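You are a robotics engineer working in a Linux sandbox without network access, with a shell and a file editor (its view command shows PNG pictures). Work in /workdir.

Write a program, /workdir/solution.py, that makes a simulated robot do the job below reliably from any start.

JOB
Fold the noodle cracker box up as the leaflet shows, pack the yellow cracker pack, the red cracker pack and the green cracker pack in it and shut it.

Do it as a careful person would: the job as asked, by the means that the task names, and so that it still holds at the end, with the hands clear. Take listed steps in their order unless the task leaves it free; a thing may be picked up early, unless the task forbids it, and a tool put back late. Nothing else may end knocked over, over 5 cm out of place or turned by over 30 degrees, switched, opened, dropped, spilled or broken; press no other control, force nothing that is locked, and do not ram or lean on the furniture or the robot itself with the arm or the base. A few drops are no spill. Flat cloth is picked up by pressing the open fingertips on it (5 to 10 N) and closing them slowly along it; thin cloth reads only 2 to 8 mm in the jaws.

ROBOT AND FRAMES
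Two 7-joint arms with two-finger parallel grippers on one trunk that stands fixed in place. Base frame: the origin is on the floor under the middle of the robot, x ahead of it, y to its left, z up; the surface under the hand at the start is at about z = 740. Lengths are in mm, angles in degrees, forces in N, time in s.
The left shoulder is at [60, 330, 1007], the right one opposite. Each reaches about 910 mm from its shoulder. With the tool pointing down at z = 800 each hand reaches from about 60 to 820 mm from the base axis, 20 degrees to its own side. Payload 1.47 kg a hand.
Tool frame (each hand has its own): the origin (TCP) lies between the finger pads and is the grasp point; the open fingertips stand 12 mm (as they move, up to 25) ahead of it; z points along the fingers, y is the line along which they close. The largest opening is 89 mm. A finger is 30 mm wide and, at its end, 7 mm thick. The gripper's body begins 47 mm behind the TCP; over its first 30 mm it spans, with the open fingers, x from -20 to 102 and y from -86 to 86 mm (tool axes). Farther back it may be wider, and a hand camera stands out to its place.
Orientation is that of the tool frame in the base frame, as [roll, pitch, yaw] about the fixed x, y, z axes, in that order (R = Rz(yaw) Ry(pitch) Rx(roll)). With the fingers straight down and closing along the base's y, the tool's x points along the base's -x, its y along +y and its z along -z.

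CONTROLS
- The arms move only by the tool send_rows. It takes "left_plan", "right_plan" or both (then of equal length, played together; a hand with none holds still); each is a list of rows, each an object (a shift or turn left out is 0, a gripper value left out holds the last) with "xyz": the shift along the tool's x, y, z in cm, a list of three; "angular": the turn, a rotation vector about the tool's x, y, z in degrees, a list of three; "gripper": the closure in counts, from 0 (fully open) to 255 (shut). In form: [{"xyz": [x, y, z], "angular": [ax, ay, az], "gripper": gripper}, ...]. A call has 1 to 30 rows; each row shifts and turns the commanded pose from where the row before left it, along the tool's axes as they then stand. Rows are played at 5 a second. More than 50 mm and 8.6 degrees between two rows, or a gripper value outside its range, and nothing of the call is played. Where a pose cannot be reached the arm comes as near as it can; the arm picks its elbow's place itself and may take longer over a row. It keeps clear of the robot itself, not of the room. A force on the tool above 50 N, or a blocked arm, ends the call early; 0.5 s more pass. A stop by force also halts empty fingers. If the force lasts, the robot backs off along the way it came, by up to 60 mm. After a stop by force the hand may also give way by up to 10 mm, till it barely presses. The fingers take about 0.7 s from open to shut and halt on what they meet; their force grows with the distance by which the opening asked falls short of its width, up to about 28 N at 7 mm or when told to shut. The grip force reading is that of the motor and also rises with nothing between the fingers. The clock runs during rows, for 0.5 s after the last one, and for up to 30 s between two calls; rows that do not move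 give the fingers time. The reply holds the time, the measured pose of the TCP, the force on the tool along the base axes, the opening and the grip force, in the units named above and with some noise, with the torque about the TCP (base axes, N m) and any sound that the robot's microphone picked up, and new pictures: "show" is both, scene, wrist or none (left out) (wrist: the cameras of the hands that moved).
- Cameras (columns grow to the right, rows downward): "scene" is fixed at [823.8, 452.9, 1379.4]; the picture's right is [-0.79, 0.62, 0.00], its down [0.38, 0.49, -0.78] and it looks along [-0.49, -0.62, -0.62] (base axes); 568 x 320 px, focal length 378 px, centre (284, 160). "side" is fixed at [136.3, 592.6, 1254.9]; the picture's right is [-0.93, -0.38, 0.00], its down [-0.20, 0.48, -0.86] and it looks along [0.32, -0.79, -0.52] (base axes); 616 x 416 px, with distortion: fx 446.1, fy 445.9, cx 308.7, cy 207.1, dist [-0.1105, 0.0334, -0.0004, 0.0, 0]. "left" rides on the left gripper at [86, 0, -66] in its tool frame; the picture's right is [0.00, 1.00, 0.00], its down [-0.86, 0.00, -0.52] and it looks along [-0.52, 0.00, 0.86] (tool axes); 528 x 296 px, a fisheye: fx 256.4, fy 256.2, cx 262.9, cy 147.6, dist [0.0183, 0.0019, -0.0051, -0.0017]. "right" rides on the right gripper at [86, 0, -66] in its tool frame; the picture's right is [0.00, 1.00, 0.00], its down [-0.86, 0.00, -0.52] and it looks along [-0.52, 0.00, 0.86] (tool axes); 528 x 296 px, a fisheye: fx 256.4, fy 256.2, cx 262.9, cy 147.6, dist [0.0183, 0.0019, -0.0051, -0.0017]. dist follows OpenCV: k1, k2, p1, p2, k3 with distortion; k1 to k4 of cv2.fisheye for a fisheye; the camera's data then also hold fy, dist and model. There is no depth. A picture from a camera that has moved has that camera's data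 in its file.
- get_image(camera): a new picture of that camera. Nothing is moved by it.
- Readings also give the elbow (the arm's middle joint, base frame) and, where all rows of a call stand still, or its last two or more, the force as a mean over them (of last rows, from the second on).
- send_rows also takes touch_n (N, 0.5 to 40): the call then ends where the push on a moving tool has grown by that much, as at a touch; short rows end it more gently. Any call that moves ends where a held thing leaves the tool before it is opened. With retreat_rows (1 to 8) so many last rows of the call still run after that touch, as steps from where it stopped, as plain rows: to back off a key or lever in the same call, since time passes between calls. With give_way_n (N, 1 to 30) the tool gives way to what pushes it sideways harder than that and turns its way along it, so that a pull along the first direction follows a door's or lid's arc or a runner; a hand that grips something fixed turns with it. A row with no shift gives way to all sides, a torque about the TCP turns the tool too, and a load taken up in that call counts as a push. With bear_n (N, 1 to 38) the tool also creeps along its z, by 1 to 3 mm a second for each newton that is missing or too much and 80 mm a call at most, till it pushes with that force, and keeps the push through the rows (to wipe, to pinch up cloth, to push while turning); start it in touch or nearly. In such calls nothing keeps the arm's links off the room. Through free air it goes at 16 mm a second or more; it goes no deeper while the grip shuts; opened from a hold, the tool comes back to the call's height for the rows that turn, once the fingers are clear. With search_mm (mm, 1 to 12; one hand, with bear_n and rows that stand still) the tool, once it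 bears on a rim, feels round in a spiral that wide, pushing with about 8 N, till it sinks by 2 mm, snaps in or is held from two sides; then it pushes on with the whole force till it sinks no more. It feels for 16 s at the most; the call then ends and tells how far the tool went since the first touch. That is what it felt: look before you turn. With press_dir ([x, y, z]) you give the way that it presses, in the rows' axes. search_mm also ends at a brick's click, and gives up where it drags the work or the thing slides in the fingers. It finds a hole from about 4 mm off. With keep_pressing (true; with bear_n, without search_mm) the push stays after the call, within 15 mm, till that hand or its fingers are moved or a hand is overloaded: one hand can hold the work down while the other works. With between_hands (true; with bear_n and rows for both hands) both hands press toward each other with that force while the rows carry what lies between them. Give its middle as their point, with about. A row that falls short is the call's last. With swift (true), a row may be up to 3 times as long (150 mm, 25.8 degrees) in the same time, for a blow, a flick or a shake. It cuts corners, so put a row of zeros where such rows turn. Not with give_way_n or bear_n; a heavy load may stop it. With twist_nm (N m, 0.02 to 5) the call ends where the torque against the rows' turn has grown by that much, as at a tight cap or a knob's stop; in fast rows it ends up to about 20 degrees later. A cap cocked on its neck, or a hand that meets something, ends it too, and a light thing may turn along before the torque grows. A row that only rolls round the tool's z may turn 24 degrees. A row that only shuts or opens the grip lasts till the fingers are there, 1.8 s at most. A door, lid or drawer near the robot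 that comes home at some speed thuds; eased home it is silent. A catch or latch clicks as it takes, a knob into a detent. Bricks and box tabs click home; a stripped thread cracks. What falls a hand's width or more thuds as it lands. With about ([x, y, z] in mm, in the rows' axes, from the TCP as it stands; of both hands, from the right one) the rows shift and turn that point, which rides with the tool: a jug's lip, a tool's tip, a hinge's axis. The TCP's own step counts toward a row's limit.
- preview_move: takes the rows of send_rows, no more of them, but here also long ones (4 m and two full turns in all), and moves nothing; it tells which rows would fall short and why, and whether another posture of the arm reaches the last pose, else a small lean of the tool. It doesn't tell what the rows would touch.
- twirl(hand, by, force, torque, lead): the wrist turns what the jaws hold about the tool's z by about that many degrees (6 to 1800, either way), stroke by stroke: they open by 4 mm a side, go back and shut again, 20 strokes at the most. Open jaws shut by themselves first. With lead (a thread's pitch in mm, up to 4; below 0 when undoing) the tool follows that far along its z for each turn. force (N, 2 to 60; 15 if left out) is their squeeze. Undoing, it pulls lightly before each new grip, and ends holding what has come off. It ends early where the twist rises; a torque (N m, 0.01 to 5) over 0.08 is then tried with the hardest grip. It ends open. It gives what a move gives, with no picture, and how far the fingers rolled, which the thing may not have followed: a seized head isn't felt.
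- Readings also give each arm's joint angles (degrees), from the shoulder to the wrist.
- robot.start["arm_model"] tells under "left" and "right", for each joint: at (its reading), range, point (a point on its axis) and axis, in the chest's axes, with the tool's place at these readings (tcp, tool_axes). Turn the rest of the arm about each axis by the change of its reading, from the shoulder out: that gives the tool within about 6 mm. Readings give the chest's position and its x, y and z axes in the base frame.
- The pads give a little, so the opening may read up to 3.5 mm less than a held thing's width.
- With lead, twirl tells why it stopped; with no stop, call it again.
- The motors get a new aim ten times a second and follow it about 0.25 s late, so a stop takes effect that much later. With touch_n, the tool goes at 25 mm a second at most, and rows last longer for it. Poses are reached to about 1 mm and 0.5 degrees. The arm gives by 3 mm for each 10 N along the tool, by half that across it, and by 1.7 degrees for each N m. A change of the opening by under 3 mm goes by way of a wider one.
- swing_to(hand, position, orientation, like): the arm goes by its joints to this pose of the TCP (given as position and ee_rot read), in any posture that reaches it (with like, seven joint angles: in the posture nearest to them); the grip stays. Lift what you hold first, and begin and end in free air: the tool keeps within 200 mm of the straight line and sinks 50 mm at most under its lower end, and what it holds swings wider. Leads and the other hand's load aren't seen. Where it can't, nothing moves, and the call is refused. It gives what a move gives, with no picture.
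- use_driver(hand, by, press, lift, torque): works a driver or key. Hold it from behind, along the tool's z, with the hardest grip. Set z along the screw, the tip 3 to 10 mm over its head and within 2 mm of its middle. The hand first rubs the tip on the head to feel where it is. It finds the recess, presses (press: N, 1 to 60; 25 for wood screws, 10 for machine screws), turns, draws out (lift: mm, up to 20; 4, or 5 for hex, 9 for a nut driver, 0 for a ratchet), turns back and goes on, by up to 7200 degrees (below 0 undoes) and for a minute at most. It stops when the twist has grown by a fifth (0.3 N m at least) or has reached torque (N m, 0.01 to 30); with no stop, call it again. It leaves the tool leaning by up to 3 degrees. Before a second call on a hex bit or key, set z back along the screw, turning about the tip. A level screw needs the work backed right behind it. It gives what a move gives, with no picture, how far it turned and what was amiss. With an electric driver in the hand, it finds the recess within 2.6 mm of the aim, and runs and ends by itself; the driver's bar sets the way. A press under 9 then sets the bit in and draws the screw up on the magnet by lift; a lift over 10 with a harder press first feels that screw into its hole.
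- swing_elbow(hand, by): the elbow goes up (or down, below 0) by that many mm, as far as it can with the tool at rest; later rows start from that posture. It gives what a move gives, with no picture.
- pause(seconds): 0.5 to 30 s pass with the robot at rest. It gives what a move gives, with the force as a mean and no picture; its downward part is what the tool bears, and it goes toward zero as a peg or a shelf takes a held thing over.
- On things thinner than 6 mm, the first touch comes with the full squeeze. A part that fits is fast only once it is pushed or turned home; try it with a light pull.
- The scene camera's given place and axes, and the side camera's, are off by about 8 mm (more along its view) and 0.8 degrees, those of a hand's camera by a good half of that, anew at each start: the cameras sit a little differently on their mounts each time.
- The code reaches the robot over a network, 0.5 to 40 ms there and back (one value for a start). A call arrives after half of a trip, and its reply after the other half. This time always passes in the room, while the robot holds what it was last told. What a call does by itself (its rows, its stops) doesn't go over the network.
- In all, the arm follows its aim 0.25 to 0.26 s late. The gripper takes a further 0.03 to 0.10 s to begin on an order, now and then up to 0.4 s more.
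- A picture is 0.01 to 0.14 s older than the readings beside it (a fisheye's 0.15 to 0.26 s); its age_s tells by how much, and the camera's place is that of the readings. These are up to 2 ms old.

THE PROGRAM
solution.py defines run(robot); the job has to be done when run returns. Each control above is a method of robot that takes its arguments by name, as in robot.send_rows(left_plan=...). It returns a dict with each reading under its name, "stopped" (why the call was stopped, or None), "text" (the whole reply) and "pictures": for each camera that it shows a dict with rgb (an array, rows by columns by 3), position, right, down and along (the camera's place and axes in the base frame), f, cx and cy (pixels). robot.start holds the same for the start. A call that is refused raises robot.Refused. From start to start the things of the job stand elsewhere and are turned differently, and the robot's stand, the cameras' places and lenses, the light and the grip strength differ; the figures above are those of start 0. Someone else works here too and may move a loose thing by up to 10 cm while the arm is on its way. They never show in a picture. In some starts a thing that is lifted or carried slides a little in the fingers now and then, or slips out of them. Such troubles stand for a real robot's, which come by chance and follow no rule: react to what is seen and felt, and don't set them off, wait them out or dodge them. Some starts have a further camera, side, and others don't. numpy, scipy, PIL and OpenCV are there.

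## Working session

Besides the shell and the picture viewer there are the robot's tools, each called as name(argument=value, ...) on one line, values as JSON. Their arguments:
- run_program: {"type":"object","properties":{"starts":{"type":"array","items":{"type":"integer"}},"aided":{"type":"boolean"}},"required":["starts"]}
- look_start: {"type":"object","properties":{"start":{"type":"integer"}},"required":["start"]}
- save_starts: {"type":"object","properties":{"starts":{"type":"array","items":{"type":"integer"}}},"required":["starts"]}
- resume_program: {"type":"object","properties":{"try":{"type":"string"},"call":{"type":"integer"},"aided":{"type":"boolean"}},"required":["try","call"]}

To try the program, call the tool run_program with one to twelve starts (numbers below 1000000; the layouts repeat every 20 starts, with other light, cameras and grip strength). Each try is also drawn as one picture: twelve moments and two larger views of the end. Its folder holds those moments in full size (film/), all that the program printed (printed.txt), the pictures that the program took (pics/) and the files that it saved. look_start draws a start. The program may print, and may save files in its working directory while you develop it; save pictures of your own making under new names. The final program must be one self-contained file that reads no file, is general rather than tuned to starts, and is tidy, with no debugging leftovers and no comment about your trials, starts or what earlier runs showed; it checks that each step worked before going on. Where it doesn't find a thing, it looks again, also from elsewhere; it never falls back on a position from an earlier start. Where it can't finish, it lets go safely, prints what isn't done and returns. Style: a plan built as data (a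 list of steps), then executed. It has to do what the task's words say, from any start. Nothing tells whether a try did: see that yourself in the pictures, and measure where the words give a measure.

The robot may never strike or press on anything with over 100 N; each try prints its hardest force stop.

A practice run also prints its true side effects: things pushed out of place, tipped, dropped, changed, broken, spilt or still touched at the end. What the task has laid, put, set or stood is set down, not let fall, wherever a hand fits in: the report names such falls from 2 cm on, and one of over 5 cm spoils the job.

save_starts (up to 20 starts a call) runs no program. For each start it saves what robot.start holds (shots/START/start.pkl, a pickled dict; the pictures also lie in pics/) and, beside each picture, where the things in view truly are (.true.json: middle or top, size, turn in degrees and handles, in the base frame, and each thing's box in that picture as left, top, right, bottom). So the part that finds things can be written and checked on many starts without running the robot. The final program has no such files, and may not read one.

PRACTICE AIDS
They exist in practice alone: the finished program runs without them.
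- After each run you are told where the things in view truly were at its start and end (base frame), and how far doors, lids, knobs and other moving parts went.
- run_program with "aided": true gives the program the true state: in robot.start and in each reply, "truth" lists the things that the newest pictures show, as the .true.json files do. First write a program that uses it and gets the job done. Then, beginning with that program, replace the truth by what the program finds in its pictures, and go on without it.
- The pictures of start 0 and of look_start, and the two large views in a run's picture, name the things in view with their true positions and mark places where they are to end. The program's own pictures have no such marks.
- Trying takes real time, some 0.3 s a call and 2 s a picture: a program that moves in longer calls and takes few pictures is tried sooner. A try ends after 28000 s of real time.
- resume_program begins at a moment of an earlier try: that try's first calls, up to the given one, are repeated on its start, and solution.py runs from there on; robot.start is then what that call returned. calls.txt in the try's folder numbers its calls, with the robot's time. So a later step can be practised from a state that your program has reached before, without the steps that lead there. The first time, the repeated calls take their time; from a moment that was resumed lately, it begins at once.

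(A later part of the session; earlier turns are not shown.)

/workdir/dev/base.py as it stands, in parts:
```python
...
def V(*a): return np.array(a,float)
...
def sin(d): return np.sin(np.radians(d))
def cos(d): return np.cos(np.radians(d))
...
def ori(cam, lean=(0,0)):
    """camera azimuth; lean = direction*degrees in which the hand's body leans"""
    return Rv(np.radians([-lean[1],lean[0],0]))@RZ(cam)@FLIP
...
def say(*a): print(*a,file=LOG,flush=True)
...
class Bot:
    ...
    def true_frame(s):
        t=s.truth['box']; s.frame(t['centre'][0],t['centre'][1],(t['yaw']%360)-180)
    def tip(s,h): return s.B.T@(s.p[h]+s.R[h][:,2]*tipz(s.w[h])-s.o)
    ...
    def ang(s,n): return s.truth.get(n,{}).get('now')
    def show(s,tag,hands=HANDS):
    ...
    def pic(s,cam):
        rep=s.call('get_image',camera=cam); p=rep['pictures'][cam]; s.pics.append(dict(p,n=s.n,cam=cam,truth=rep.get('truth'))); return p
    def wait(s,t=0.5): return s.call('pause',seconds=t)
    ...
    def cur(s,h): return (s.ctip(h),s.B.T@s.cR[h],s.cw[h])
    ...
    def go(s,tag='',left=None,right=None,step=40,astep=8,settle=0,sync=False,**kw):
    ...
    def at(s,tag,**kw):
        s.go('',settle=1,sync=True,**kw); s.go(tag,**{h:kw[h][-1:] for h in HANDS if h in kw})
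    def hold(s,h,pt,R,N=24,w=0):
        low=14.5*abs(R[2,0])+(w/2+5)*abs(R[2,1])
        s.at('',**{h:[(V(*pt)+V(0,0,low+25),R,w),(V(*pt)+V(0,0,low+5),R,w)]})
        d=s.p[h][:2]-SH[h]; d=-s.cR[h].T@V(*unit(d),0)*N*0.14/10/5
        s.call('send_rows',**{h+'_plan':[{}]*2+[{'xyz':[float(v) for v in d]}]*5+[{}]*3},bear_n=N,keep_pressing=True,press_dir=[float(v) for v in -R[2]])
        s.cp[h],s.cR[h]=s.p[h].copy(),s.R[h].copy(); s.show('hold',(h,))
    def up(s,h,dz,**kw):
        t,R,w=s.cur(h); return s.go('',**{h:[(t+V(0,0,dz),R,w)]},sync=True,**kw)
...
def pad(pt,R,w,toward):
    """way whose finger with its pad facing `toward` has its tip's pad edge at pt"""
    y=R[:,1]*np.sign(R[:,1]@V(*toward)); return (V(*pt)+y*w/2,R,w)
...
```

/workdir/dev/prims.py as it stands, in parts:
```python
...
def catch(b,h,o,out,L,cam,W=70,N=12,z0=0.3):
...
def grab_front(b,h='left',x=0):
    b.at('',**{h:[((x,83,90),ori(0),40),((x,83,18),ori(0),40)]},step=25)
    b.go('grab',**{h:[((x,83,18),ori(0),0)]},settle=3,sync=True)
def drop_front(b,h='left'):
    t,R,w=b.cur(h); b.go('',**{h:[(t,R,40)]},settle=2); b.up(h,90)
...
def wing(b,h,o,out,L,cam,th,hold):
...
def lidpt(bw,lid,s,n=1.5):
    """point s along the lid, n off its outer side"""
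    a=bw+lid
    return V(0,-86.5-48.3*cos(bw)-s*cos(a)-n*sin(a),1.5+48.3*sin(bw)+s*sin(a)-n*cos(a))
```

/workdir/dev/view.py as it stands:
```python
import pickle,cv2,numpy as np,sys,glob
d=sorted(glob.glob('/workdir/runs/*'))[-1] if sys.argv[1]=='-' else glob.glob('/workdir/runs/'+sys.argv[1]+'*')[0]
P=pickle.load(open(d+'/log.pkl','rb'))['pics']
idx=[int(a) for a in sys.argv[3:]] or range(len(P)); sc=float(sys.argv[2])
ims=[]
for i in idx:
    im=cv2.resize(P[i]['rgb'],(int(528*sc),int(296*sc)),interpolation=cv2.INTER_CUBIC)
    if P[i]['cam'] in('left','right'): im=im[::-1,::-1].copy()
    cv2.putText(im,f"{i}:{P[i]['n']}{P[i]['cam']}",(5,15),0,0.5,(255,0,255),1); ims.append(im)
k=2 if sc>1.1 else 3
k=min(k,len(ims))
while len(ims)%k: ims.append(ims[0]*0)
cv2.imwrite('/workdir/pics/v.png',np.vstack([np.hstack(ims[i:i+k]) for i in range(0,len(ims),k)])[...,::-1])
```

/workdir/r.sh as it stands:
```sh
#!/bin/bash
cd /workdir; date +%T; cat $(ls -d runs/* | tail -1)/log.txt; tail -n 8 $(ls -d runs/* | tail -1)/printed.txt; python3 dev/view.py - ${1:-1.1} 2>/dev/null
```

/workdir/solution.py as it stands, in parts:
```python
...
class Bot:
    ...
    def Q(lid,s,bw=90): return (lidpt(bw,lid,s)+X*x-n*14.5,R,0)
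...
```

View /workdir/pics/v.png

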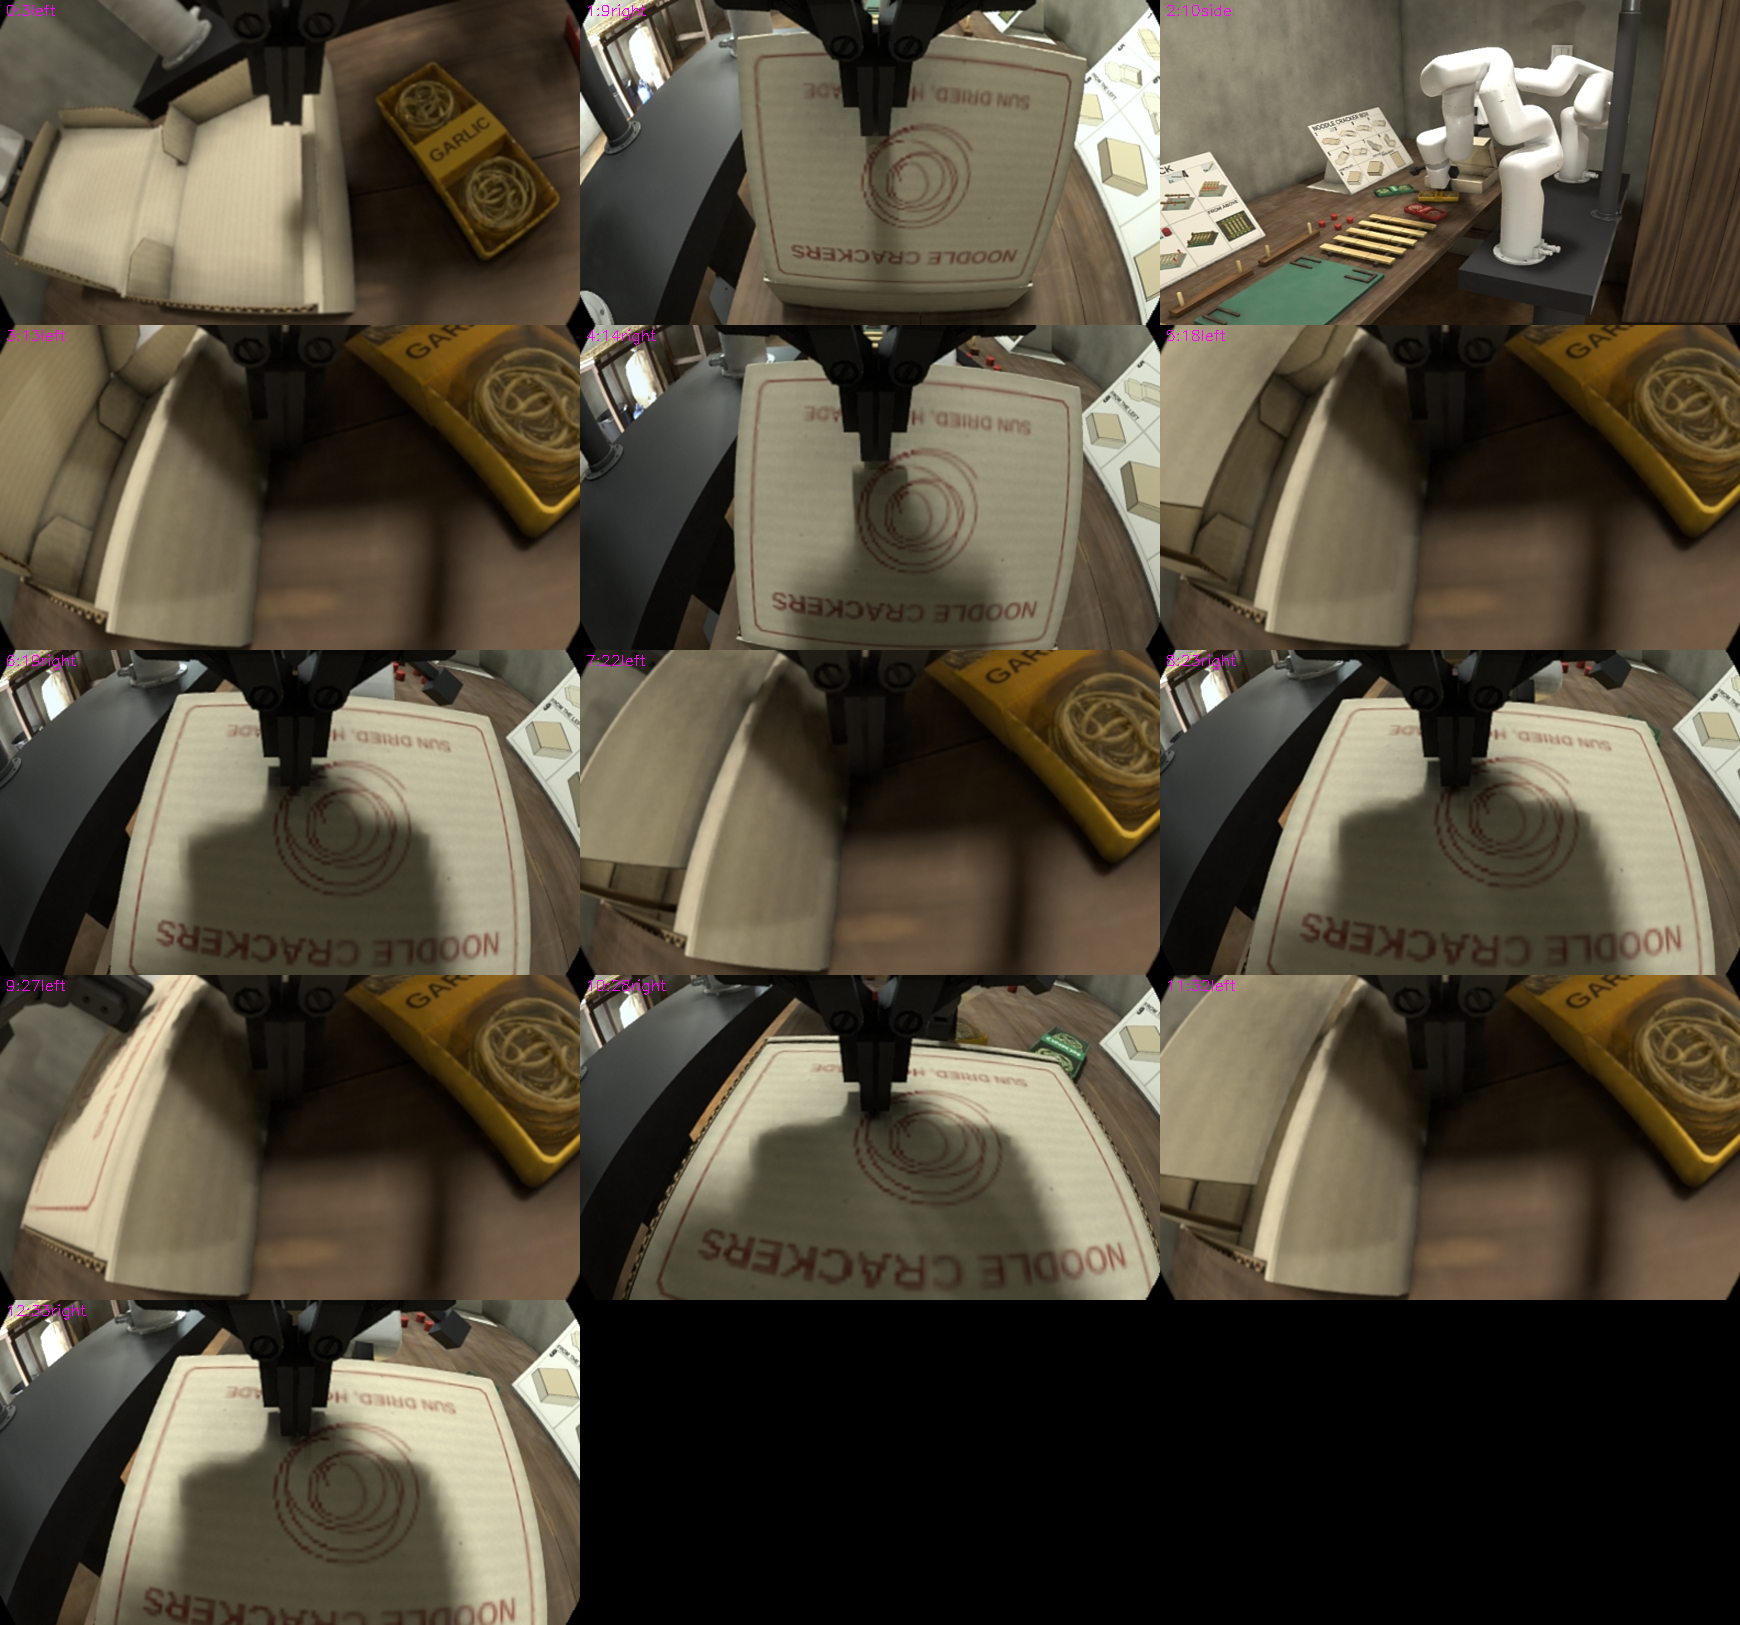

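```bash
cd /workdir; ls pics; ls runs/037*/film; python3 - <<'E'
import pickle
h=pickle.load(open('runs/037_start1/log.pkl','rb'))['hist']
for r in h[-9:]:
    print(r.get('clock'),r.get('heard'),[ (t['name'][19:],t.get('now')) for t in r.get('truth',[]) if 'lid' in t['name'] or 'back wall' in t['name']])
print(h[-4]['text'][:1500])
E
```

```text
all_left.png
all_right.png
all_scene.png
all_side.png
leaf1.png
maps.png
o1.png
v.png
00_495s.png
01_495s.png
02_524s.png
03_524s.png
04_524s.png
05_524s.png
06_552s.png
07_552s.png
08_552s.png
09_552s.png
10_568s.png
11_568s.png
559.0 None [('lid flap', 100.1), ('lid', 88.9), ('right lid wing', 89.7), ('back wall', 90.5), ('left lid wing', 97.0)]
559.7 None [('lid flap', 100.1), ('lid', 89.8), ('right lid wing', 89.7), ('back wall', 90.5), ('left lid wing', 97.0)]
None None [('lid flap', 100.1), ('lid', 89.8), ('right lid wing', 89.7), ('back wall', 90.5), ('left lid wing', 97.0)]
None None [('lid flap', 100.1), ('lid', 89.8), ('right lid wing', 89.7), ('back wall', 90.5), ('left lid wing', 97.0)]
563.3 None [('lid flap', 100.1), ('lid', 89.8), ('right lid wing', 89.7), ('back wall', 90.5), ('left lid wing', 97.0)]
565.0 None [('lid', 79.0), ('lid flap', 100.1), ('right lid wing', 89.7), ('left lid wing', 97.0), ('back wall', 85.9)]
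568.5 None [('lid', 78.9), ('lid flap', 100.1), ('right lid wing', 89.7), ('left lid wing', 97.0), ('back wall', 85.9)]
None None [('lid', 78.9), ('lid flap', 100.1), ('right lid wing', 89.7), ('left lid wing', 97.0), ('back wall', 85.9)]
None None [('lid', 78.9), ('lid flap', 100.1), ('right lid wing', 89.7), ('left lid wing', 97.0), ('back wall', 85.9)]
clock: 565.0
left_position: [408.8, -10.7, 763.1]
left_ee_rot: [149.7, 0.0, 3.9]
left_wrist_force: [-7.6, 5.6, 21.2]
left_still pressing with: 20
left_torque: [-0.03, 0.16, -0.09]
left_grip_width: 0.0
left_grip_force: 22.9
left_joint angles: [15.9, 22.1, 27.5, 134.3, 69.5, 12.2, -23.2]
left_elbow: [202.0, 264.6, 1262.9]
right_position: [370.5, -96.9, 846.9]
right_ee_rot: [-179.8, 12.3, -85.9]
right_wrist_force: [0.4, -0.5, 0.3]
right_torque: [0.01, 0.02, -0.02]
right_grip_width: 0.1
right_grip_force: 22.6
right_joint angles: [121.8, 74.6, -102.8, 142.1, 81.8, 90.7, 64.2]
right_elbow: [-46.4, -66.6, 1096.0]
right joints allow a turn about the tool's z of: [110.0, -240.0]
chest position: [-0.6, 0.1, 1007.2]
chest axes: [[1.0, 0.0, 0.0004], [0.0, 1.0, -0.0001], [-0.0004, 0.0001, 1.0]]
```

```bash
cd /workdir
cat > dev/e23.py <<'E'
def main(b):
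    b.true_frame(); b.cw['left']=0; b.cw['right']=0; h='right'; b.both=True
    t,R,w=b.cur(h)
    for dz in (2,4,6,8,10,12,14,17):
        b.go('press',right=[(t-Z*dz,R,0)],step=2)
        if b.F[h][2]>22: break
    b.wait(2); b.show('held'); b.pic('left'); b.pic('right')
    b.go('rise',right=[(t+Z*12,R,0)],step=3); b.wait(2); b.show('up')
    b.go('rise',right=[(t+Z*30,R,0)],step=3); b.wait(2); b.show('up')
E
cat dev/base.py dev/prims.py dev/e23.py > solution.py
```

```text
(no output)
```

resume_program(try="037_start1", call=389, aided=true)

```text
start 1: the program ran to its end; ended at 580 s after 14 calls; force stops 0; side effects: pack bench is still touched; gift box lid is still touched; picture: runs/038_start1/film.png
truly, at the start (base frame, mm): noodle cracker box middle [388.0, -211.0, 741.0], turned -177.0 degrees; yellow cracker pack middle [407.0, 53.0, 750.0], turned 23.0 degrees; noodle cracker box inside top [388.0, -213.0, 743.0], turned -177.0 degrees; red cracker pack middle [385.0, 191.0, 750.0], turned -15.0 degrees; green cracker pack middle [566.0, 61.0, 750.0], turned -132.0 degrees; bamboo slat middle [405.0, 292.0, 756.0], turned 0.0 degrees; dowel cap middle [550.0, 330.0, 749.0], turned 90.0 degrees; bamboo slat middle [405.0, 346.0, 756.0], turned 0.0 degrees; dowel cap middle [605.0, 330.0, 749.0], turned 90.0 degrees; dowel cap middle [550.0, 385.0, 749.0], turned 90.0 degrees; bamboo slat middle [405.0, 400.0, 756.0], turned 0.0 degrees; dowel cap middle [605.0, 385.0, 749.0], turned 90.0 degrees; bamboo slat middle [405.0, 454.0, 756.0], turned 0.0 degrees; noodle cracker box front wall middle [382.0, -101.0, 741.0], turned to -0.0 degrees (shut 90.0, open 0.0); noodle cracker box left side middle [513.0, -205.0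, 741.0], turned to 0.0 degrees (shut 90.0, open 0.0); noodle cracker box wall top middle [380.0, -73.0, 741.0], turned to -0.0 degrees (shut 90.0, open 0.0)
truly, at the end (base frame, mm): noodle cracker box middle [394.0, -119.0, 741.0], turned 180.0 degrees; yellow cracker pack middle [407.0, 53.0, 750.0], turned 23.0 degrees; red cracker pack middle [385.0, 191.0, 750.0], turned -15.0 degrees; green cracker pack middle [566.0, 61.0, 750.0], turned -132.0 degrees; noodle cracker box front wall middle [395.0, -32.0, 766.0], turned to 89.5 degrees (shut 90.0, open 0.0); noodle cracker box inner wall middle [395.0, -39.0, 767.0], turned to 98.8 degrees (shut 90.0, open 0.0); noodle cracker box wall top middle [395.0, -35.0, 790.0], turned to 80.2 degrees (shut 90.0, open 0.0); noodle cracker box lid middle [394.0, -130.0, 810.0], turned to 79.3 degrees (shut 90.0, open 0.0); noodle cracker box lid flap middle [394.0, -49.0, 811.0], turned to 100.1 degrees (shut 90.0, open 0.0); noodle cracker box right lid wing middle [297.0, -121.0, 793.0], turned to 89.7 degrees (shut 90.0, open 0.0); noodle cracker box right side middle [293.0, -118.0, 766.0], turned to 90.8 degrees (shut 90.0, open 0.0); noodle cracker box left lid wing middle [489.0, -123.0, 793.0], turned to 97.0 degrees (shut 90.0, open 0.0); noodle cracker box back wall middle [393.0, -207.0, 766.0], turned to 85.9 degrees (shut 90.0, open 0.0); noodle cracker box left side middle [495.0, -119.0, 766.0], turned to 90.6 degrees (shut 90.0, open 0.0); noodle cracker box right back ear middle [319.0, -201.0, 765.0], turned to 89.4 degrees (shut 90.0, open 0.0); noodle cracker box left back ear middle [467.0, -203.0, 765.0], turned to 89.4 degrees (shut 90.0, open 0.0)
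truly, parts that move: noodle cracker box front wall turns from 90 (shut) to 0 (open) degrees: -0 at the start, -0 to 89.6 on the way, 89.5 at the end; noodle cracker box left side turns from 90 (shut) to 0 (open) degrees: 0 at the start, 0 to 90.7 on the way, 90.6 at the end; noodle cracker box wall top turns from 90 (shut) to 0 (open) degrees: -0 at the start, -0 to 82.1 on the way, 80.2 at the end; noodle cracker box left front ear turns from 90 (shut) to 0 (open) degrees: 89.6 at the start, 89.6 to 89.6 on the way, 89.6 at the end; noodle cracker box inner wall turns from 90 (shut) to 0 (open) degrees: 98.4 at the start, 98.4 to 98.8 on the way, 98.8 at the end; noodle cracker box lid flap turns from 90 (shut) to 0 (open) degrees: 100.2 at the start, 100.1 to 101.1 on the way, 100.1 at the end; noodle cracker box lid turns from 90 (shut) to 0 (open) degrees: -0.3 at the start, -0.5 to 92.1 on the way, 79.3 at the end; noodle cracker box right lid wing turns from 90 (shut) to 0 (open) degrees: 89.8 at the start, 89.7 to 89.8 on the way, 89.7 at the end
```

```bash
cd /workdir; ./r.sh | sed -E 's/ (RS|LS|RFE|LFE|FW|WT|IW|RBE|LBE)[=?][0-9]+//g'
```

```text
13:33:44
  1  564s press    L[15.2 95.2  2. ] F[-6.7  5.5 19.9] w0 R[-23.4  26.5  51.5] F[ 0.5 -0.1  0.9] w0 box[1. 0. 1.]-0/0 BW=90 LID=91 RW=90 LW=97 FL=100
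  2  565s press    L[15.2 95.2  2. ] F[-7.3  5.5 21.3] w0 R[-23.7  26.8  49.5] F[0.5 1.  0.8] w0 box[1. 0. 1.]-0/0 BW=90 LID=92 RW=90 LW=97 FL=100
  3  565s press    L[15.2 95.2  2. ] F[-6.6  4.7 21.2] w0 R[-23.5  26.8  49.2] F[-2.8 -1.1  7.2] w0 box[1. 0. 1.]-0/0 BW=90 LID=92 RW=90 LW=97 FL=100
  4  566s press    L[15.2 95.2  2. ] F[-6.8  5.2 19.9] w0 R[-23.5  26.9  49.1] F[-4.3 -2.4  9. ] w0 box[1. 0. 1.]-0/0 BW=90 LID=92 RW=90 LW=97 FL=100
  5  567s press    L[15.2 95.2  2. ] F[-6.7  4.4 20.2] w0 R[-23.4  26.7  49. ] F[-5.  -2.2 13.8] w0 box[1. 0. 1.]-0/0 BW=90 LID=92 RW=90 LW=97 FL=100
  6  568s press    L[15.2 95.2  2. ] F[-6.2  5.1 19.8] w0 R[-23.3  26.7  48.9] F[-6.9 -2.8 18. ] w0 box[1. 0. 1.]1/0 BW=90 LID=92 RW=90 LW=97 FL=100
  7  568s press    L[15.2 95.2  2. ] F[-5.6  4.7 20.5] w0 R[-23.3  26.7  48.9] F[-6.3 -1.8 22.3] w0 box[1. 0. 1.]1/0 BW=90 LID=92 RW=90 LW=97 FL=100
  8  571s held     L[15.2 95.2  2. ] F[-6.5  4.8 20.1] w0 R[-23.2  26.6  48.8] F[-6.9 -1.8 22.2] w0 box[1. 0. 1.]1/0 BW=90 LID=92 RW=90 LW=97 FL=101
 11  573s rise     L[15.2 95.2  2. ] F[-6.4  4.7 20.7] w0 R[-23.3  27.8  65. ] F[0.1 0.1 0.9] w0 box[1. 0. 1.]1/0 BW=88 LID=86 RW=90 LW=97 FL=100
 12  576s up       L[15.2 95.2  2. ] F[-6.7  5.  20.8] w0 R[-23.3  27.7  64.8] F[-0.   0.3  0.6] w0 box[1. 0. 1.]1/0 BW=88 LID=86 RW=90 LW=97 FL=100
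 13  577s rise     L[15.2 95.1  2. ] F[-6.3  4.3 20. ] w0 R[-23.1  26.4  82.5] F[ 0.2 -0.4  0.2] w0 box[ 1. -1.  1.]1/0 BW=86 LID=79 RW=90 LW=97 FL=100
 14  580s up       L[15.2 95.1  2. ] F[-6.7  5.  20.8] w0 R[-23.1  26.4  82.5] F[-0.  -0.1  0.4] w0 box[ 1. -1.  1.]1/0 BW=86 LID=79 RW=90 LW=97 FL=100
```

```bash
cd /workdir
grep -n "ears\|moved" runs/030*/log.txt | cut -c1-200; python3 - <<'E'
import pickle
st=pickle.load(open('/workdir/shots/2/start.pkl','rb'))
print(st['arm_model']['right']['range'])
E
```

```text
3:  7  309s moved    L[-0.1 83.5 17.2] F[0.  0.2 0.2] w10 R[-114.7 -236.8  120.4] F[0.2 0.1 0. ] w60 box[ 1.  -0.1  2. ]0/0 RS=91 LS=91 LFE=90 FW=90 WT=85 IW=95 RBE=-35 LBE?-17
8: 24  339s ears     L[ -1.8  84.3 106.9] F[-0.7 -0.  -0.1] w40 R[ 119.4 -211.4  119.2] F[ 0.5 -0.3 -0.5] w70 box[0. 0. 2.]0/0 RS=91 LS=91 RFE?90 LFE?90 FW=89 WT=83 IW=96 RBE=88 LBE=87
[[-175.0, 175.0], [-116.0, 118.0], [-175.0, 175.0], [-3.0, 181.0], [-175.0, 175.0], [-95.0, 178.0], [-175.0, 175.0]]
```

```bash
cd /workdir; cat >> dev/prims.py <<'E'
def raise_lid(b,h='right'):
    def pin(bw,lid,W,back=0,x=-97):
        R=ori(90,(0,bw+lid-35)); return (lidpt(bw,lid,95,-16)+X*x-R[:,2]*back,R,W)
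    b.at('',**{h:[pin(0,0,70,70,-105),pin(0,0,70,0,-105)]},step=20)
    b.go('pinch',**{h:[pin(0,0,30),pin(0,0,0)]},step=3,settle=3)
    b.go('pull',**{h:[pin(t,0,0) for t in list(range(10,81,10))+[88,92]]},step=12,settle=10); b.pic('side'); b.show('up')
    b.go('lid',**{h:[pin(t,95-t,0) for t in (80,70,60,50,42,36)]},step=10,settle=10); b.pic('side'); b.show('lid')
    b.go('back',**{h:[pin(40,48,0),pin(43,33,0)]},step=12)
    b.go('let go',**{h:[pin(43,33,30),pin(43,33,70,0,-105)]},step=5,settle=2); b.go('',**{h:[pin(43,33,70,70,-105)]})
E
cat > dev/e24.py <<'E'
def main(b):
    b.true_frame(); b.cw['left']=40; b.cw['right']=70
    Rl=ori(80,(0,12))
    b.go('',left=[((-30,-175,110),Rl,0)]); b.hold('left',(-30,-175,3),Rl); b.true_frame()
    wing(b,'right',V(97,-205,0),X,40,-90,104,0); b.pic('right')
    b.up('left',60); b.up('right',50); b.true_frame()
    b.go('',right=[((120,-300,130),ori(-90),70),((-120,-300,130),ori(-90),70),((-120,-210,120),ori(-90),70)])
    b.go('',left=[((30,-175,70),Rl,0)]); b.hold('left',(30,-175,3),Rl); b.true_frame()
    wing(b,'right',V(-97,-205,0),-X,40,-90,104,0); b.pic('right')
    b.up('left',40); b.up('right',50); b.true_frame()
    b.go('',right=[((-100,-310,120),ori(0),70),((0,-310,100),ori(0),70)])
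    b.hold('left',(0,-185,3),Rl); b.true_frame()
    wing(b,'right',V(0,-297.7,0),-Y,41.3,0,172,4); b.pic('right')
    b.up('left',110); b.wait(); b.show('flat'); b.true_frame()
    b.go('',left=[((55,83,120),ori(0),40)],right=[((-105,-220,130),ori(0),70),((-105,-220,130),ori(90),70)]); b.pic('left'); b.true_frame()
    grab_front(b,x=55); raise_lid(b); b.pic('right'); drop_front(b); b.pic('left'); b.pic('side'); b.show('end')
E
cat dev/base.py dev/prims.py dev/e24.py > solution.py
```

```text
(no output)
```

resume_program(try="030_start1", call=222, aided=true)

```text
start 1: the program ran to its end; ended at 469 s after 103 calls; force stops 0; side effects: none; picture: runs/039_start1/film.png
truly, at the start (base frame, mm): noodle cracker box middle [388.0, -211.0, 741.0], turned -177.0 degrees; yellow cracker pack middle [407.0, 53.0, 750.0], turned 23.0 degrees; noodle cracker box inside top [388.0, -213.0, 743.0], turned -177.0 degrees; red cracker pack middle [385.0, 191.0, 750.0], turned -15.0 degrees; green cracker pack middle [566.0, 61.0, 750.0], turned -132.0 degrees; bamboo slat middle [405.0, 292.0, 756.0], turned 0.0 degrees; dowel cap middle [550.0, 330.0, 749.0], turned 90.0 degrees; bamboo slat middle [405.0, 346.0, 756.0], turned 0.0 degrees; dowel cap middle [605.0, 330.0, 749.0], turned 90.0 degrees; dowel cap middle [550.0, 385.0, 749.0], turned 90.0 degrees; bamboo slat middle [405.0, 400.0, 756.0], turned 0.0 degrees; dowel cap middle [605.0, 385.0, 749.0], turned 90.0 degrees; bamboo slat middle [405.0, 454.0, 756.0], turned 0.0 degrees; noodle cracker box front wall middle [382.0, -101.0, 741.0], turned to -0.0 degrees (shut 90.0, open 0.0); noodle cracker box left side middle [513.0, -205.0, 741.0], turned to 0.0 degrees (shut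 90.0, open 0.0); noodle cracker box wall top middle [380.0, -73.0, 741.0], turned to -0.0 degrees (shut 90.0, open 0.0)
truly, at the end (base frame, mm): noodle cracker box middle [394.0, -111.0, 741.0], turned -176.0 degrees; yellow cracker pack middle [407.0, 53.0, 750.0], turned 23.0 degrees; noodle cracker box inside top [394.0, -112.0, 743.0], turned -176.0 degrees; red cracker pack middle [385.0, 191.0, 750.0], turned -15.0 degrees; green cracker pack middle [566.0, 61.0, 750.0], turned -132.0 degrees; noodle cracker box wall top middle [388.0, -28.0, 790.0], turned to 80.3 degrees (shut 90.0, open 0.0); noodle cracker box inner wall middle [389.0, -31.0, 767.0], turned to 98.8 degrees (shut 90.0, open 0.0); noodle cracker box front wall middle [388.0, -24.0, 766.0], turned to 89.5 degrees (shut 90.0, open 0.0); noodle cracker box right lid wing middle [297.0, -272.0, 851.0], turned to 49.9 degrees (shut 90.0, open 0.0); noodle cracker box left side middle [495.0, -104.0, 766.0], turned to 90.7 degrees (shut 90.0, open 0.0); noodle cracker box lid flap middle [408.0, -297.0, 919.0], turned to 99.0 degrees (shut 90.0, open 0.0); noodle cracker box lid middle [406.0, -275.0, 842.0], turned to 23.0 degrees (shut 90.0, open 0.0); noodle cracker box right back ear middle [326.0, -200.0, 765.0], turned to 87.5 degrees (shut 90.0, open 0.0); noodle cracker box right side middle [293.0, -118.0, 766.0], turned to 90.8 degrees (shut 90.0, open 0.0); noodle cracker box left back ear middle [474.0, -190.0, 765.0], turned to 86.8 degrees (shut 90.0, open 0.0); noodle cracker box back wall middle [402.0, -216.0, 756.0], turned to 37.4 degrees (shut 90.0, open 0.0)
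truly, parts that move: noodle cracker box front wall turns from 90 (shut) to 0 (open) degrees: -0 at the start, -0.1 to 90.7 on the way, 89.5 at the end; noodle cracker box left side turns from 90 (shut) to 0 (open) degrees: 0 at the start, 0 to 149.8 on the way, 90.7 at the end; noodle cracker box wall top turns from 90 (shut) to 0 (open) degrees: -0 at the start, -3.6 to 87.2 on the way, 80.3 at the end; noodle cracker box inner wall turns from 90 (shut) to 0 (open) degrees: -0 at the start, -0 to 137.9 on the way, 98.8 at the end; noodle cracker box left front ear turns from 90 (shut) to 0 (open) degrees: -0 at the start, -40 to 145.9 on the way, 89.6 at the end; noodle cracker box back wall turns from 90 (shut) to 0 (open) degrees: -0 at the start, -1.5 to 43.6 on the way, 37.4 at the end; noodle cracker box left back ear turns from 90 (shut) to 0 (open) degrees: 0 at the start, -39.9 to 164.7 on the way, 86.8 at the end; noodle cracker box right side turns from 90 (shut) to 0 (open) degrees: 0 at the start, 0 to 157.6 on the way, 90.8 at the end
```

```bash
cd /workdir; ./r.sh | sed -E 's/ (RS|LS|RFE|LFE|FW|WT|IW|RBE|LBE)[=?][0-9]+//g'
```

```text
13:48:53
  4  346s hold     L[ -28.9 -177.9    5.3] F[-2.7  5.7 23.8] w0 box[ 0.9 -1.1  2. ]0/0
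  8  350s low      R[ 107.6 -204.5    3. ] F[ 0.1  0.1 -0.5] w70 box[0. 0. 2.]0/0
  9  352s push     R[ 100.7 -204.6    2.2] F[3.6 0.8 1.1] w71 box[0. 0. 2.]0/0
 10  353s push     R[  99.5 -205.5    2.7] F[10.3 -0.3 -0.4] w72 box[-0.1 -1.   2. ]0/0 LW=1
 11  354s push     R[  97.9 -206.6    2.6] F[12.8 -1.7 -0.1] w72 box[-0.1 -1.   2. ]-1/0 LW=1
 12  354s push     R[  96.5 -207.4    2.7] F[14.2 -1.7 -0.4] w72 box[-1.2 -1.9  2. ]-1/0 LW=1
 13  355s arc      R[  96.1 -207.5    3.9] F[14.1 -1.   0.1] w73 box[-1.2 -1.9  2. ]-1/0 LW=3
 14  356s arc      R[  95.9 -207.7    5. ] F[13.6 -2.4 -0.8] w73 box[-1.2 -1.9  2. ]-1/0 LW=4
 15  356s arc      R[  95.7 -207.7    7.1] F[14.6 -1.7 -1.5] w73 box[-1.2 -1.9  2. ]-1/0 LW=7
 16  357s arc      R[  94.3 -207.9   11.3] F[15.4 -2.5 -1.1] w73 box[-1.2 -1.9  2. ]-1/0 LW=14
 17  358s arc      R[  92.5 -207.8   16.4] F[14.2 -3.4  0.5] w73 box[-1.2 -1.9  2. ]-1/0 LW=22
 18  359s arc      R[  90.7 -208.    20.2] F[14.4 -3.2  0.9] w73 box[-1.2 -1.9  2. ]-1/0 LW=28
 19  360s arc      R[  87.5 -207.8   24.9] F[12.5 -2.3  2.5] w73 box[-1.2 -1.9  1. ]-1/0 LW=36
 20  361s arc      R[  84.7 -207.5   28.3] F[12.5 -4.   6.1] w73 box[-1.2 -1.9  2. ]-1/0 LW=43
 21  363s up       R[  61.  -204.7   30.9] F[ 0.   0.1 -0.4] w70 box[-1.2 -1.9  2. ]-1/0 LW=19
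 22  364s over     R[  71.3 -204.6   33.2] F[-0.2  0.1 -0.1] w40 box[-1.2 -1.9  2. ]-1/0 LW=19
 23  365s off      R[ 101.4 -204.3   76.5] F[0.  0.2 0.4] w60 box[-1.2 -1.9  2. ]-1/0 LW=19
 31  376s hold     L[  31.4 -176.8    5.3] F[-4.   5.6 23.9] w0 box[ 0.9 -2.1  2. ]0/0 LW=19
 35  380s low      R[-106.6 -204.9    2.5] F[-1.3 -0.8  3.2] w71 box[0. 0. 2.]0/0 LW=19
 36  381s push     R[-100.2 -204.4    2.6] F[-5.9 -0.6  0.5] w72 box[0. 0. 2.]0/0 LW=19
 37  382s push     R[ -97.7 -204.7    3. ] F[-8.  -3.2 -1.1] w72 box[ 2.  -0.1  2. ]0/0 RW=1 LW=19
 38  383s push     R[ -95.3 -204.9    3.2] F[-11.2  -2.2  -0.1] w72 box[ 4.  -0.3  2. ]0/0 RW=2 LW=19
 39  384s push     R[ -93.1 -204.5    4.3] F[-11.7  -2.1  -0.8] w72 box[6.1 0.6 2. ]0/0 RW=3 LW=19
 40  384s push     R[ -91.6 -204.6    3.8] F[-14.2  -3.5  -0.9] w73 box[7.1 0.5 2. ]0/0 RW=3 LW=19
 41  385s arc      R[ -91.7 -204.6    5.4] F[-14.3  -3.6   0.1] w73 box[7.1 0.5 2. ]0/0 RW=5 LW=19
 42  386s arc      R[ -90.9 -204.7    6.7] F[-13.6  -1.9  -0.9] w73 box[7.1 0.5 2. ]0/0 RW=7 LW=19
 43  386s arc      R[ -90.3 -204.7    8. ] F[-13.9  -3.   -0.7] w73 box[8.1 0.4 2. ]0/0 RW=8 LW=19
 44  387s arc      R[ -89.  -204.8   12.9] F[-12.6  -2.7  -1. ] w72 box[8.1 0.4 2. ]0/0 RW=16 LW=19
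 45  388s arc      R[ -86.2 -204.4   16.8] F[-13.8  -2.9   0.1] w73 box[9.  0.4 2. ]0/0 RW=22 LW=19
 46  389s arc      R[ -84.3 -204.6   20.9] F[-13.2  -2.5   0.5] w73 box[9.  0.4 2. ]0/0 RW=28 LW=19
 47  391s arc      R[ -81.2 -204.4   24.3] F[-15.6  -3.4   5.6] w74 box[9.  0.4 2. ]0/0 RW=35 LW=19
 48  392s arc      R[ -78.8 -204.4   27.4] F[-13.7  -3.    6.6] w74 box[9.  0.4 2. ]0/0 RW=41 LW=19
 49  393s up       R[ -66.8 -204.5   36.2] F[-16.5  -0.8  19.9] w76 box[9.  0.4 2. ]0/0 RW=60 LW=19
 50  394s over     R[ -70.8 -204.5   35.4] F[-2.1 -0.4  2. ] w41 box[9.  0.4 2. ]0/0 RW=95 LW=19
 51  395s off      R[-101.7 -205.4   76.6] F[ 0.1  0.4 -0.3] w60 box[9.  0.4 2. ]0/0 RW=45 LW=19
 58  407s hold     L[   0.9 -186.5    5.3] F[-2.6  5.7 23.6] w0 box[ 0.9 -1.1  1. ]0/0 RW=45 LW=19
 62  411s low      R[  -0.1 -308.9    2.6] F[-0.3  0.1  1.4] w70 box[0. 0. 2.]0/0 RW=45 LW=19
 63  412s push     R[   0.1 -302.1    2.3] F[-0.5 -3.7  1.7] w72 box[0. 0. 2.]0/0 RW=45 LW=19
 64  413s push     R[   0.2 -301.6    1.8] F[-0.6 -9.5  0.9] w72 box[0. 0. 2.]0/0 RW=45 LW=19
 65  414s push     R[   0.2 -301.2    1.8] F[  0.2 -13.2   1.1] w73 box[0. 0. 1.]0/0 RW=45 LW=19
 66  415s push     R[   0.3 -300.6    2.1] F[ -0.7 -16.    0.1] w73 box[0. 0. 2.]0/0 RW=45 LW=19
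 67  416s arc      R[   0.4 -300.4    3.1] F[  0.7 -16.1   0. ] w73 box[0. 0. 2.]0/0 RW=45 LW=19 FL=2
 68  417s arc      R[   0.4 -300.5    4.2] F[ -1.  -15.4  -1.2] w73 box[0. 0. 2.]0/0 RW=45 LW=19 FL=3
 69  417s arc      R[   0.4 -300.2    6.1] F[ -1.6 -14.8   0.1] w73 box[0. 0. 2.]0/0 RW=45 LW=19 FL=6
 70  418s arc      R[   0.6 -299.1   11.5] F[ -0.6 -15.   -0.6] w73 box[0. 0. 2.]0/0 RW=45 LW=19 FL=14
 71  419s arc      R[   0.4 -297.3   17.3] F[ -1.1 -14.5   0.7] w73 box[0. 0. 1.]0/0 RW=45 LW=19 FL=23
 72  420s arc      R[   0.4 -295.    21.6] F[ -0.3 -12.6   3. ] w73 box[0. 0. 2.]0/0 RW=45 LW=19 FL=30
 73  421s arc      R[   0.6 -291.3   26.2] F[ -4.2 -14.7   5.4] w74 box[0. 0. 2.]0/0 RW=45 LW=19 FL=38
 74  422s arc      R[   0.7 -287.    31. ] F[ -5.8 -13.4   8.6] w74 box[0. 0. 2.]0/0 RW=45 LW=19 FL=48
 75  423s up       R[   2.2 -278.3   35.8] F[ -4.1 -30.9  10.3] w73 box[2.1 1.9 2. ]0/0 RW=45 LW=19 FL=61
 76  425s over     R[   2.5 -252.3   12.3] F[ -1.3 -16.1   9.9] w41 box[2.1 1.9 2. ]0/0 RW=45 LW=19 FL=160
 77  426s press    R[   2.9 -251.7    8.7] F[ -1.  -13.5  10.4] w41 box[2.1 1.9 2. ]0/0 RW=45 LW=19 FL=170
 78  431s held     R[   2.9 -252.1    8.2] F[  0.5 -14.4   9.3] w41 box[2.1 1.9 2. ]0/0 RW=45 LW=19 FL=170
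 79  433s off      R[   0.9 -302.9   76. ] F[ 1.2 -0.5  0.3] w60 box[3.1 0.8 1. ]0/0 RW=45 LW=19 FL=99
 82  436s flat     L[  -2.  -182.2   94.6] F[ 0.2 -0.1 -0.1] w0 R[   0.4 -302.8   75.3] F[-0.  -0.1  0.2] w60 box[2.1 1.9 2. ]0/0 RW=45 LW=19 FL=99
 87  443s grab     L[54.5 83.5 17.7] F[-0.  -0.1  0.3] w10 box[0. 0. 2.]0/0 RW=45 LW?19 FL=99
 90  449s pinch    R[ -96.5 -228.4   19.2] F[-1.1  0.7  5.6] w3 box[-0.1 -2.   2. ]0/0 RW=90 LW?19 FL=99
 92  458s pull     R[-97.2 -65.9 144.1] F[-1.5 -1.6 -0.7] w3 box[0. 0. 3.]0/1 LID=4 RW=90 LW?19 FL=99
 93  458s up       L[54.9 83.8 17.9] F[1.5 1.6 0.3] w10 R[-97.2 -65.9 144.1] F[-1.5 -1.6 -0.7] w3 box[0. 0. 3.]0/1 LID=4 RW=90 LW?19 FL=99
 94  461s lid      R[-96.3 -99.7 123.8] F[1.  1.9 2.4] w3 box[-0.1 -2.   2. ]0/0 LID=52 RW=90 LW?19 FL=99
 95  461s lid      L[54.2 81.5 18.1] F[-0.4 -2.7 -0.1] w10 R[-96.3 -99.7 123.8] F[1.  1.9 2.4] w3 box[-0.1 -2.   2. ]0/0 LID=52 RW=90 LW?19 FL=99
 96  463s back     R[ -96.8 -128.2  130.6] F[ 0.9  1.9 -0.6] w3 box[-0.1 -1.   3. ]0/1 BW=44 LID=31 RW=90 LW?19 FL=99
 97  465s let go   R[-104.8 -128.7  130.4] F[ 0.1 -0.1 -0.1] w70 box[0. 0. 2.]0/0 BW=38 LID=23 RW=50 LW?19 FL=99
103  469s end      L[ 54.   82.6 108. ] F[-0.7 -0.5  0.9] w41 R[-104.6  -82.2  183.6] F[-0.4 -0.5  0. ] w70 box[0. 0. 1.]0/0 BW?38 LID=23 RW=50 LW?19 FL=99
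```

```bash
cd /workdir; cat >> dev/prims.py <<'E'
def padpos(b,h,o,out):
    R=b.B.T@b.R[h]; y=R[:,1]*np.sign(R[:,1]@out); return (b.tip(h)+y*b.w[h]/2-o)@out
def first_pass(b,h,o,out,L,cam,C=15):
    P,r,z=catch(b,h,o,out,L,cam,W=70,N=C+1); d=L-r; done=False
    for ts in ((3,6),(10,14,18),(22,26,30),(35,39,43)):
        b.go('arc',**{h:[P((L-d)*cos(t),z+L*sin(t)-max(0,d-4)*0.7*sin(max(t-14,0))) for t in ts]},step=5)
        t=ts[-1]; c=(b.B.T@b.F[h])@(out*cos(t)+Z*sin(t))
        if (b.B.T@b.F[h])@out<2.5: break
        done=t>28
        d+=np.clip((C-c)/1.6,-2,3)
    b.go('',**{h:[P(L-6,34),P(L+7,30)]})
    return done
def second_pass(b,h,o,out,L,cam,t0=18):
    P,r,z=catch(b,h,o,out,L,cam,W=70,N=7,z0=1.5)
    e=padpos(b,h,o,out)-L*cos(t0); say('   shift',round(e,1)); r0=r-L*cos(t0)
    b.go('second',**{h:[P(L*cos(t)+e+(r0-e)*cos(t)/cos(t0)+1.5*sin(t),z+L*(sin(t)-sin(t0))) for t in (25,33,42,52,63,75,88)]},step=6)
    return (b.B.T@b.F[h])@out>2.5,o+out*e
def panel(b,h,o,out,L,cam,th,hold,first=True):
    for i in range(4):
        if first and not first_pass(b,h,o,out,L,cam): continue
        first=True; b.true_frame()
        ok,o2=second_pass(b,h,o,out,L,cam)
        if ok: break
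        b.up(h,30)
    else: raise RuntimeError('lift')
    o=o2; R=ori(cam,3*out[:2]); Q=lambda x,z,W:pad(o+out*x+Z*z,R,W,-out); r=L-9
    T=lambda t,W,dz=0:Q(r*cos(t)+1.5*sin(t),1.5+r*sin(t)-1.5*cos(t)+dz,W)
    ts=[t for t in (110,125,140,155) if t<th-5]+[th]
    b.go('over',**{h:[T(t,40) for t in ts]},step=6)
    dz=0; want=T(th,40)[0][2]
    for i in range(2 if th>140 else 0):
        e=b.tip(h)[2]-want
        if e<1 or b.F[h][2]>33: break
        dz-=min(e,5); b.go('press',**{h:[T(th,40,dz)]},step=2)
    if hold: b.wait(hold); b.show('held',(h,))
    b.go('off',**{h:[T(t,40) for t in (140,115) if t<th]+[Q(0,33,50),Q(30,34,60),Q(35,75,60)]},step=15)
def squeeze(b,bw0,lid0):
    def F(sg,bw,lid,x,d,dy=0,dz=0):
        R=ori(180,(sg*15,0)); n=V(-sg*cos(15),0,sin(15))
        return (lidpt(bw,lid,125,-d)+V(sg*x,dy,dz)-n*14.5,R,0)
    def both(tag,pts,**kw): b.go(tag,left=[F(1,*p) for p in pts],right=[F(-1,*p) for p in pts],**kw)
    b.both=True
    both('above',[(bw0,lid0,140,18,0,80)]); both('beside',[(bw0,lid0,135,18)],step=20)
    both('squeeze',[(bw0,lid0,117,18),(bw0,lid0,107,21),(bw0,lid0,94.5,23)],step=5,settle=2); b.pic('right'); b.pic('left'); b.show('seen')
    for bw,lid,dy in ((42,38,0),(48,50,0),(57,51,0),(65,52,0),(74,53,0),(82,54,1),(90,56,2),(90,64,3),(90,71,3),(90,78,3)):
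        both(f'{bw}/{lid}',[(bw,lid,94.5,23,dy)],step=8)
        if (bw,lid) in ((65,52),(82,54),(90,64),(90,78)): b.pic('right'); b.show('  seen')
    both('let go',[(90,78,102,23,3),(90,78,125,23,3,5),(90,78,135,23,3,80)],step=10); b.pic('right'); b.pic('left'); b.wait(2); b.show('free')
E
cat > dev/e25.py <<'E'
def main(b):
    b.true_frame(); b.cw['left']=0; b.cw['right']=60
    Rl=ori(80,(0,12))
    panel(b,'right',V(97,-205,0),X,40,-90,106,0,first=False); b.pic('right')
    b.up('left',60); b.up('right',50); b.true_frame()
    b.go('',right=[((120,-300,130),ori(-90),70),((-120,-300,130),ori(-90),70),((-120,-210,120),ori(-90),70)])
    b.go('',left=[((30,-175,70),Rl,0)]); b.hold('left',(30,-175,3),Rl); b.true_frame()
    panel(b,'right',V(-97,-205,0),-X,40,-90,106,0); b.pic('right')
    b.up('left',40); b.up('right',50); b.true_frame()
    b.go('',right=[((-100,-310,120),ori(0),70),((0,-310,100),ori(0),70)])
    b.hold('left',(0,-185,3),Rl); b.true_frame()
    panel(b,'right',V(0,-297.7,0),-Y,41.3,0,172,4); b.pic('right')
    b.up('left',110); b.wait(); b.show('flat'); b.true_frame()
    b.go('',left=[((55,83,120),ori(0),40)],right=[((-105,-220,130),ori(0),70),((-105,-220,130),ori(90),70)]); b.pic('left'); b.true_frame()
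    grab_front(b,x=55); raise_lid(b); b.pic('right'); drop_front(b); b.pic('left'); b.show('raised'); b.true_frame()
    b.go('',left=[((80,60,240),ori(0),0),((150,-100,240),ori(180),0)],right=[((-150,-120,240),ori(180),0)]); b.pic('right'); b.true_frame(); b.show('ready')
    squeeze(b,38,b.ang('lid'))
    b.go('',left=[((150,100,200),ori(180),0)],right=[((-20,45,150),ori(180),0)])
    b.go('home',right=[((-20,45,85),ori(180),0),((-20,45,50),ori(180),0)],step=5,settle=5)
    b.up('right',100); b.pic('right'); b.show('shut')
    for i in range(3): b.wait(10); b.show('later')
E
cat dev/base.py dev/prims.py dev/e25.py > solution.py
```

```text
(no output)
```

resume_program(try="039_start1", call=245, aided=true)

```text
start 1: the program ran to its end; ended at 557 s after 126 calls; force stops 0; side effects: none; picture: runs/040_start1/film.png
truly, at the start (base frame, mm): noodle cracker box middle [388.0, -211.0, 741.0], turned -177.0 degrees; yellow cracker pack middle [407.0, 53.0, 750.0], turned 23.0 degrees; noodle cracker box inside top [388.0, -213.0, 743.0], turned -177.0 degrees; red cracker pack middle [385.0, 191.0, 750.0], turned -15.0 degrees; green cracker pack middle [566.0, 61.0, 750.0], turned -132.0 degrees; bamboo slat middle [405.0, 292.0, 756.0], turned 0.0 degrees; dowel cap middle [550.0, 330.0, 749.0], turned 90.0 degrees; bamboo slat middle [405.0, 346.0, 756.0], turned 0.0 degrees; dowel cap middle [605.0, 330.0, 749.0], turned 90.0 degrees; dowel cap middle [550.0, 385.0, 749.0], turned 90.0 degrees; bamboo slat middle [405.0, 400.0, 756.0], turned 0.0 degrees; dowel cap middle [605.0, 385.0, 749.0], turned 90.0 degrees; bamboo slat middle [405.0, 454.0, 756.0], turned 0.0 degrees; noodle cracker box front wall middle [382.0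, -101.0, 741.0], turned to -0.0 degrees (shut 90.0, open 0.0); noodle cracker box left side middle [513.0, -205.0, 741.0], turned to 0.0 degrees (shut 90.0, open 0.0); noodle cracker box wall top middle [380.0, -73.0, 741.0], turned to -0.0 degrees (shut 90.0, open 0.0)
truly, at the end (base frame, mm): noodle cracker box middle [396.0, -113.0, 741.0], turned -176.0 degrees; yellow cracker pack middle [407.0, 53.0, 750.0], turned 23.0 degrees; noodle cracker box inside top [396.0, -115.0, 743.0], turned -176.0 degrees; red cracker pack middle [385.0, 191.0, 750.0], turned -15.0 degrees; green cracker pack middle [566.0, 61.0, 750.0], turned -132.0 degrees; noodle cracker box wall top middle [390.0, -30.0, 790.0], turned to 80.2 degrees (shut 90.0, open 0.0); noodle cracker box inner wall middle [390.0, -34.0, 767.0], turned to 98.8 degrees (shut 90.0, open 0.0); noodle cracker box front wall middle [389.0, -27.0, 766.0], turned to 89.5 degrees (shut 90.0, open 0.0); noodle cracker box right side middle [295.0, -120.0, 766.0], turned to 90.8 degrees (shut 90.0, open 0.0); noodle cracker box right lid wing middle [298.0, -270.0, 854.0], turned to 52.1 degrees (shut 90.0, open 0.0); noodle cracker box right back ear middle [328.0, -203.0, 765.0], turned to 87.5 degrees (shut 90.0, open 0.0); noodle cracker box left side middle [497.0, -106.0, 766.0], turned to 90.7 degrees (shut 90.0, open 0.0); noodle cracker box lid flap middle [408.0, -291.0, 923.0], turned to 99.0 degrees (shut 90.0, open 0.0); noodle cracker box left back ear middle [476.0, -192.0, 765.0], turned to 86.8 degrees (shut 90.0, open 0.0); noodle cracker box back wall middle [403.0, -219.0, 757.0], turned to 38.4 degrees (shut 90.0, open 0.0); noodle cracker box lid middle [407.0, -274.0, 844.0], turned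 to 24.9 degrees (shut 90.0, open 0.0)
truly, parts that move: noodle cracker box front wall turns from 90 (shut) to 0 (open) degrees: -0 at the start, -0 to 89.8 on the way, 89.5 at the end; noodle cracker box left side turns from 90 (shut) to 0 (open) degrees: 0 at the start, 0 to 90.8 on the way, 90.7 at the end; noodle cracker box wall top turns from 90 (shut) to 0 (open) degrees: -0 at the start, -0 to 83.2 on the way, 80.2 at the end; noodle cracker box inner wall turns from 90 (shut) to 0 (open) degrees: 95.9 at the start, 95.9 to 98.8 on the way, 98.8 at the end; noodle cracker box left lid wing turns from 90 (shut) to 0 (open) degrees: 0.1 at the start, 0.1 to 105.7 on the way, 53.2 at the end; noodle cracker box right side turns from 90 (shut) to 0 (open) degrees: 90.9 at the start, 90.8 to 90.9 on the way, 90.8 at the end; noodle cracker box left back ear turns from 90 (shut) to 0 (open) degrees: 86.8 at the start, 86.6 to 89.4 on the way, 86.8 at the end; noodle cracker box lid turns from 90 (shut) to 0 (open) degrees: 0 at the start, 0 to 54.8 on the way, 24.9 at the end
```

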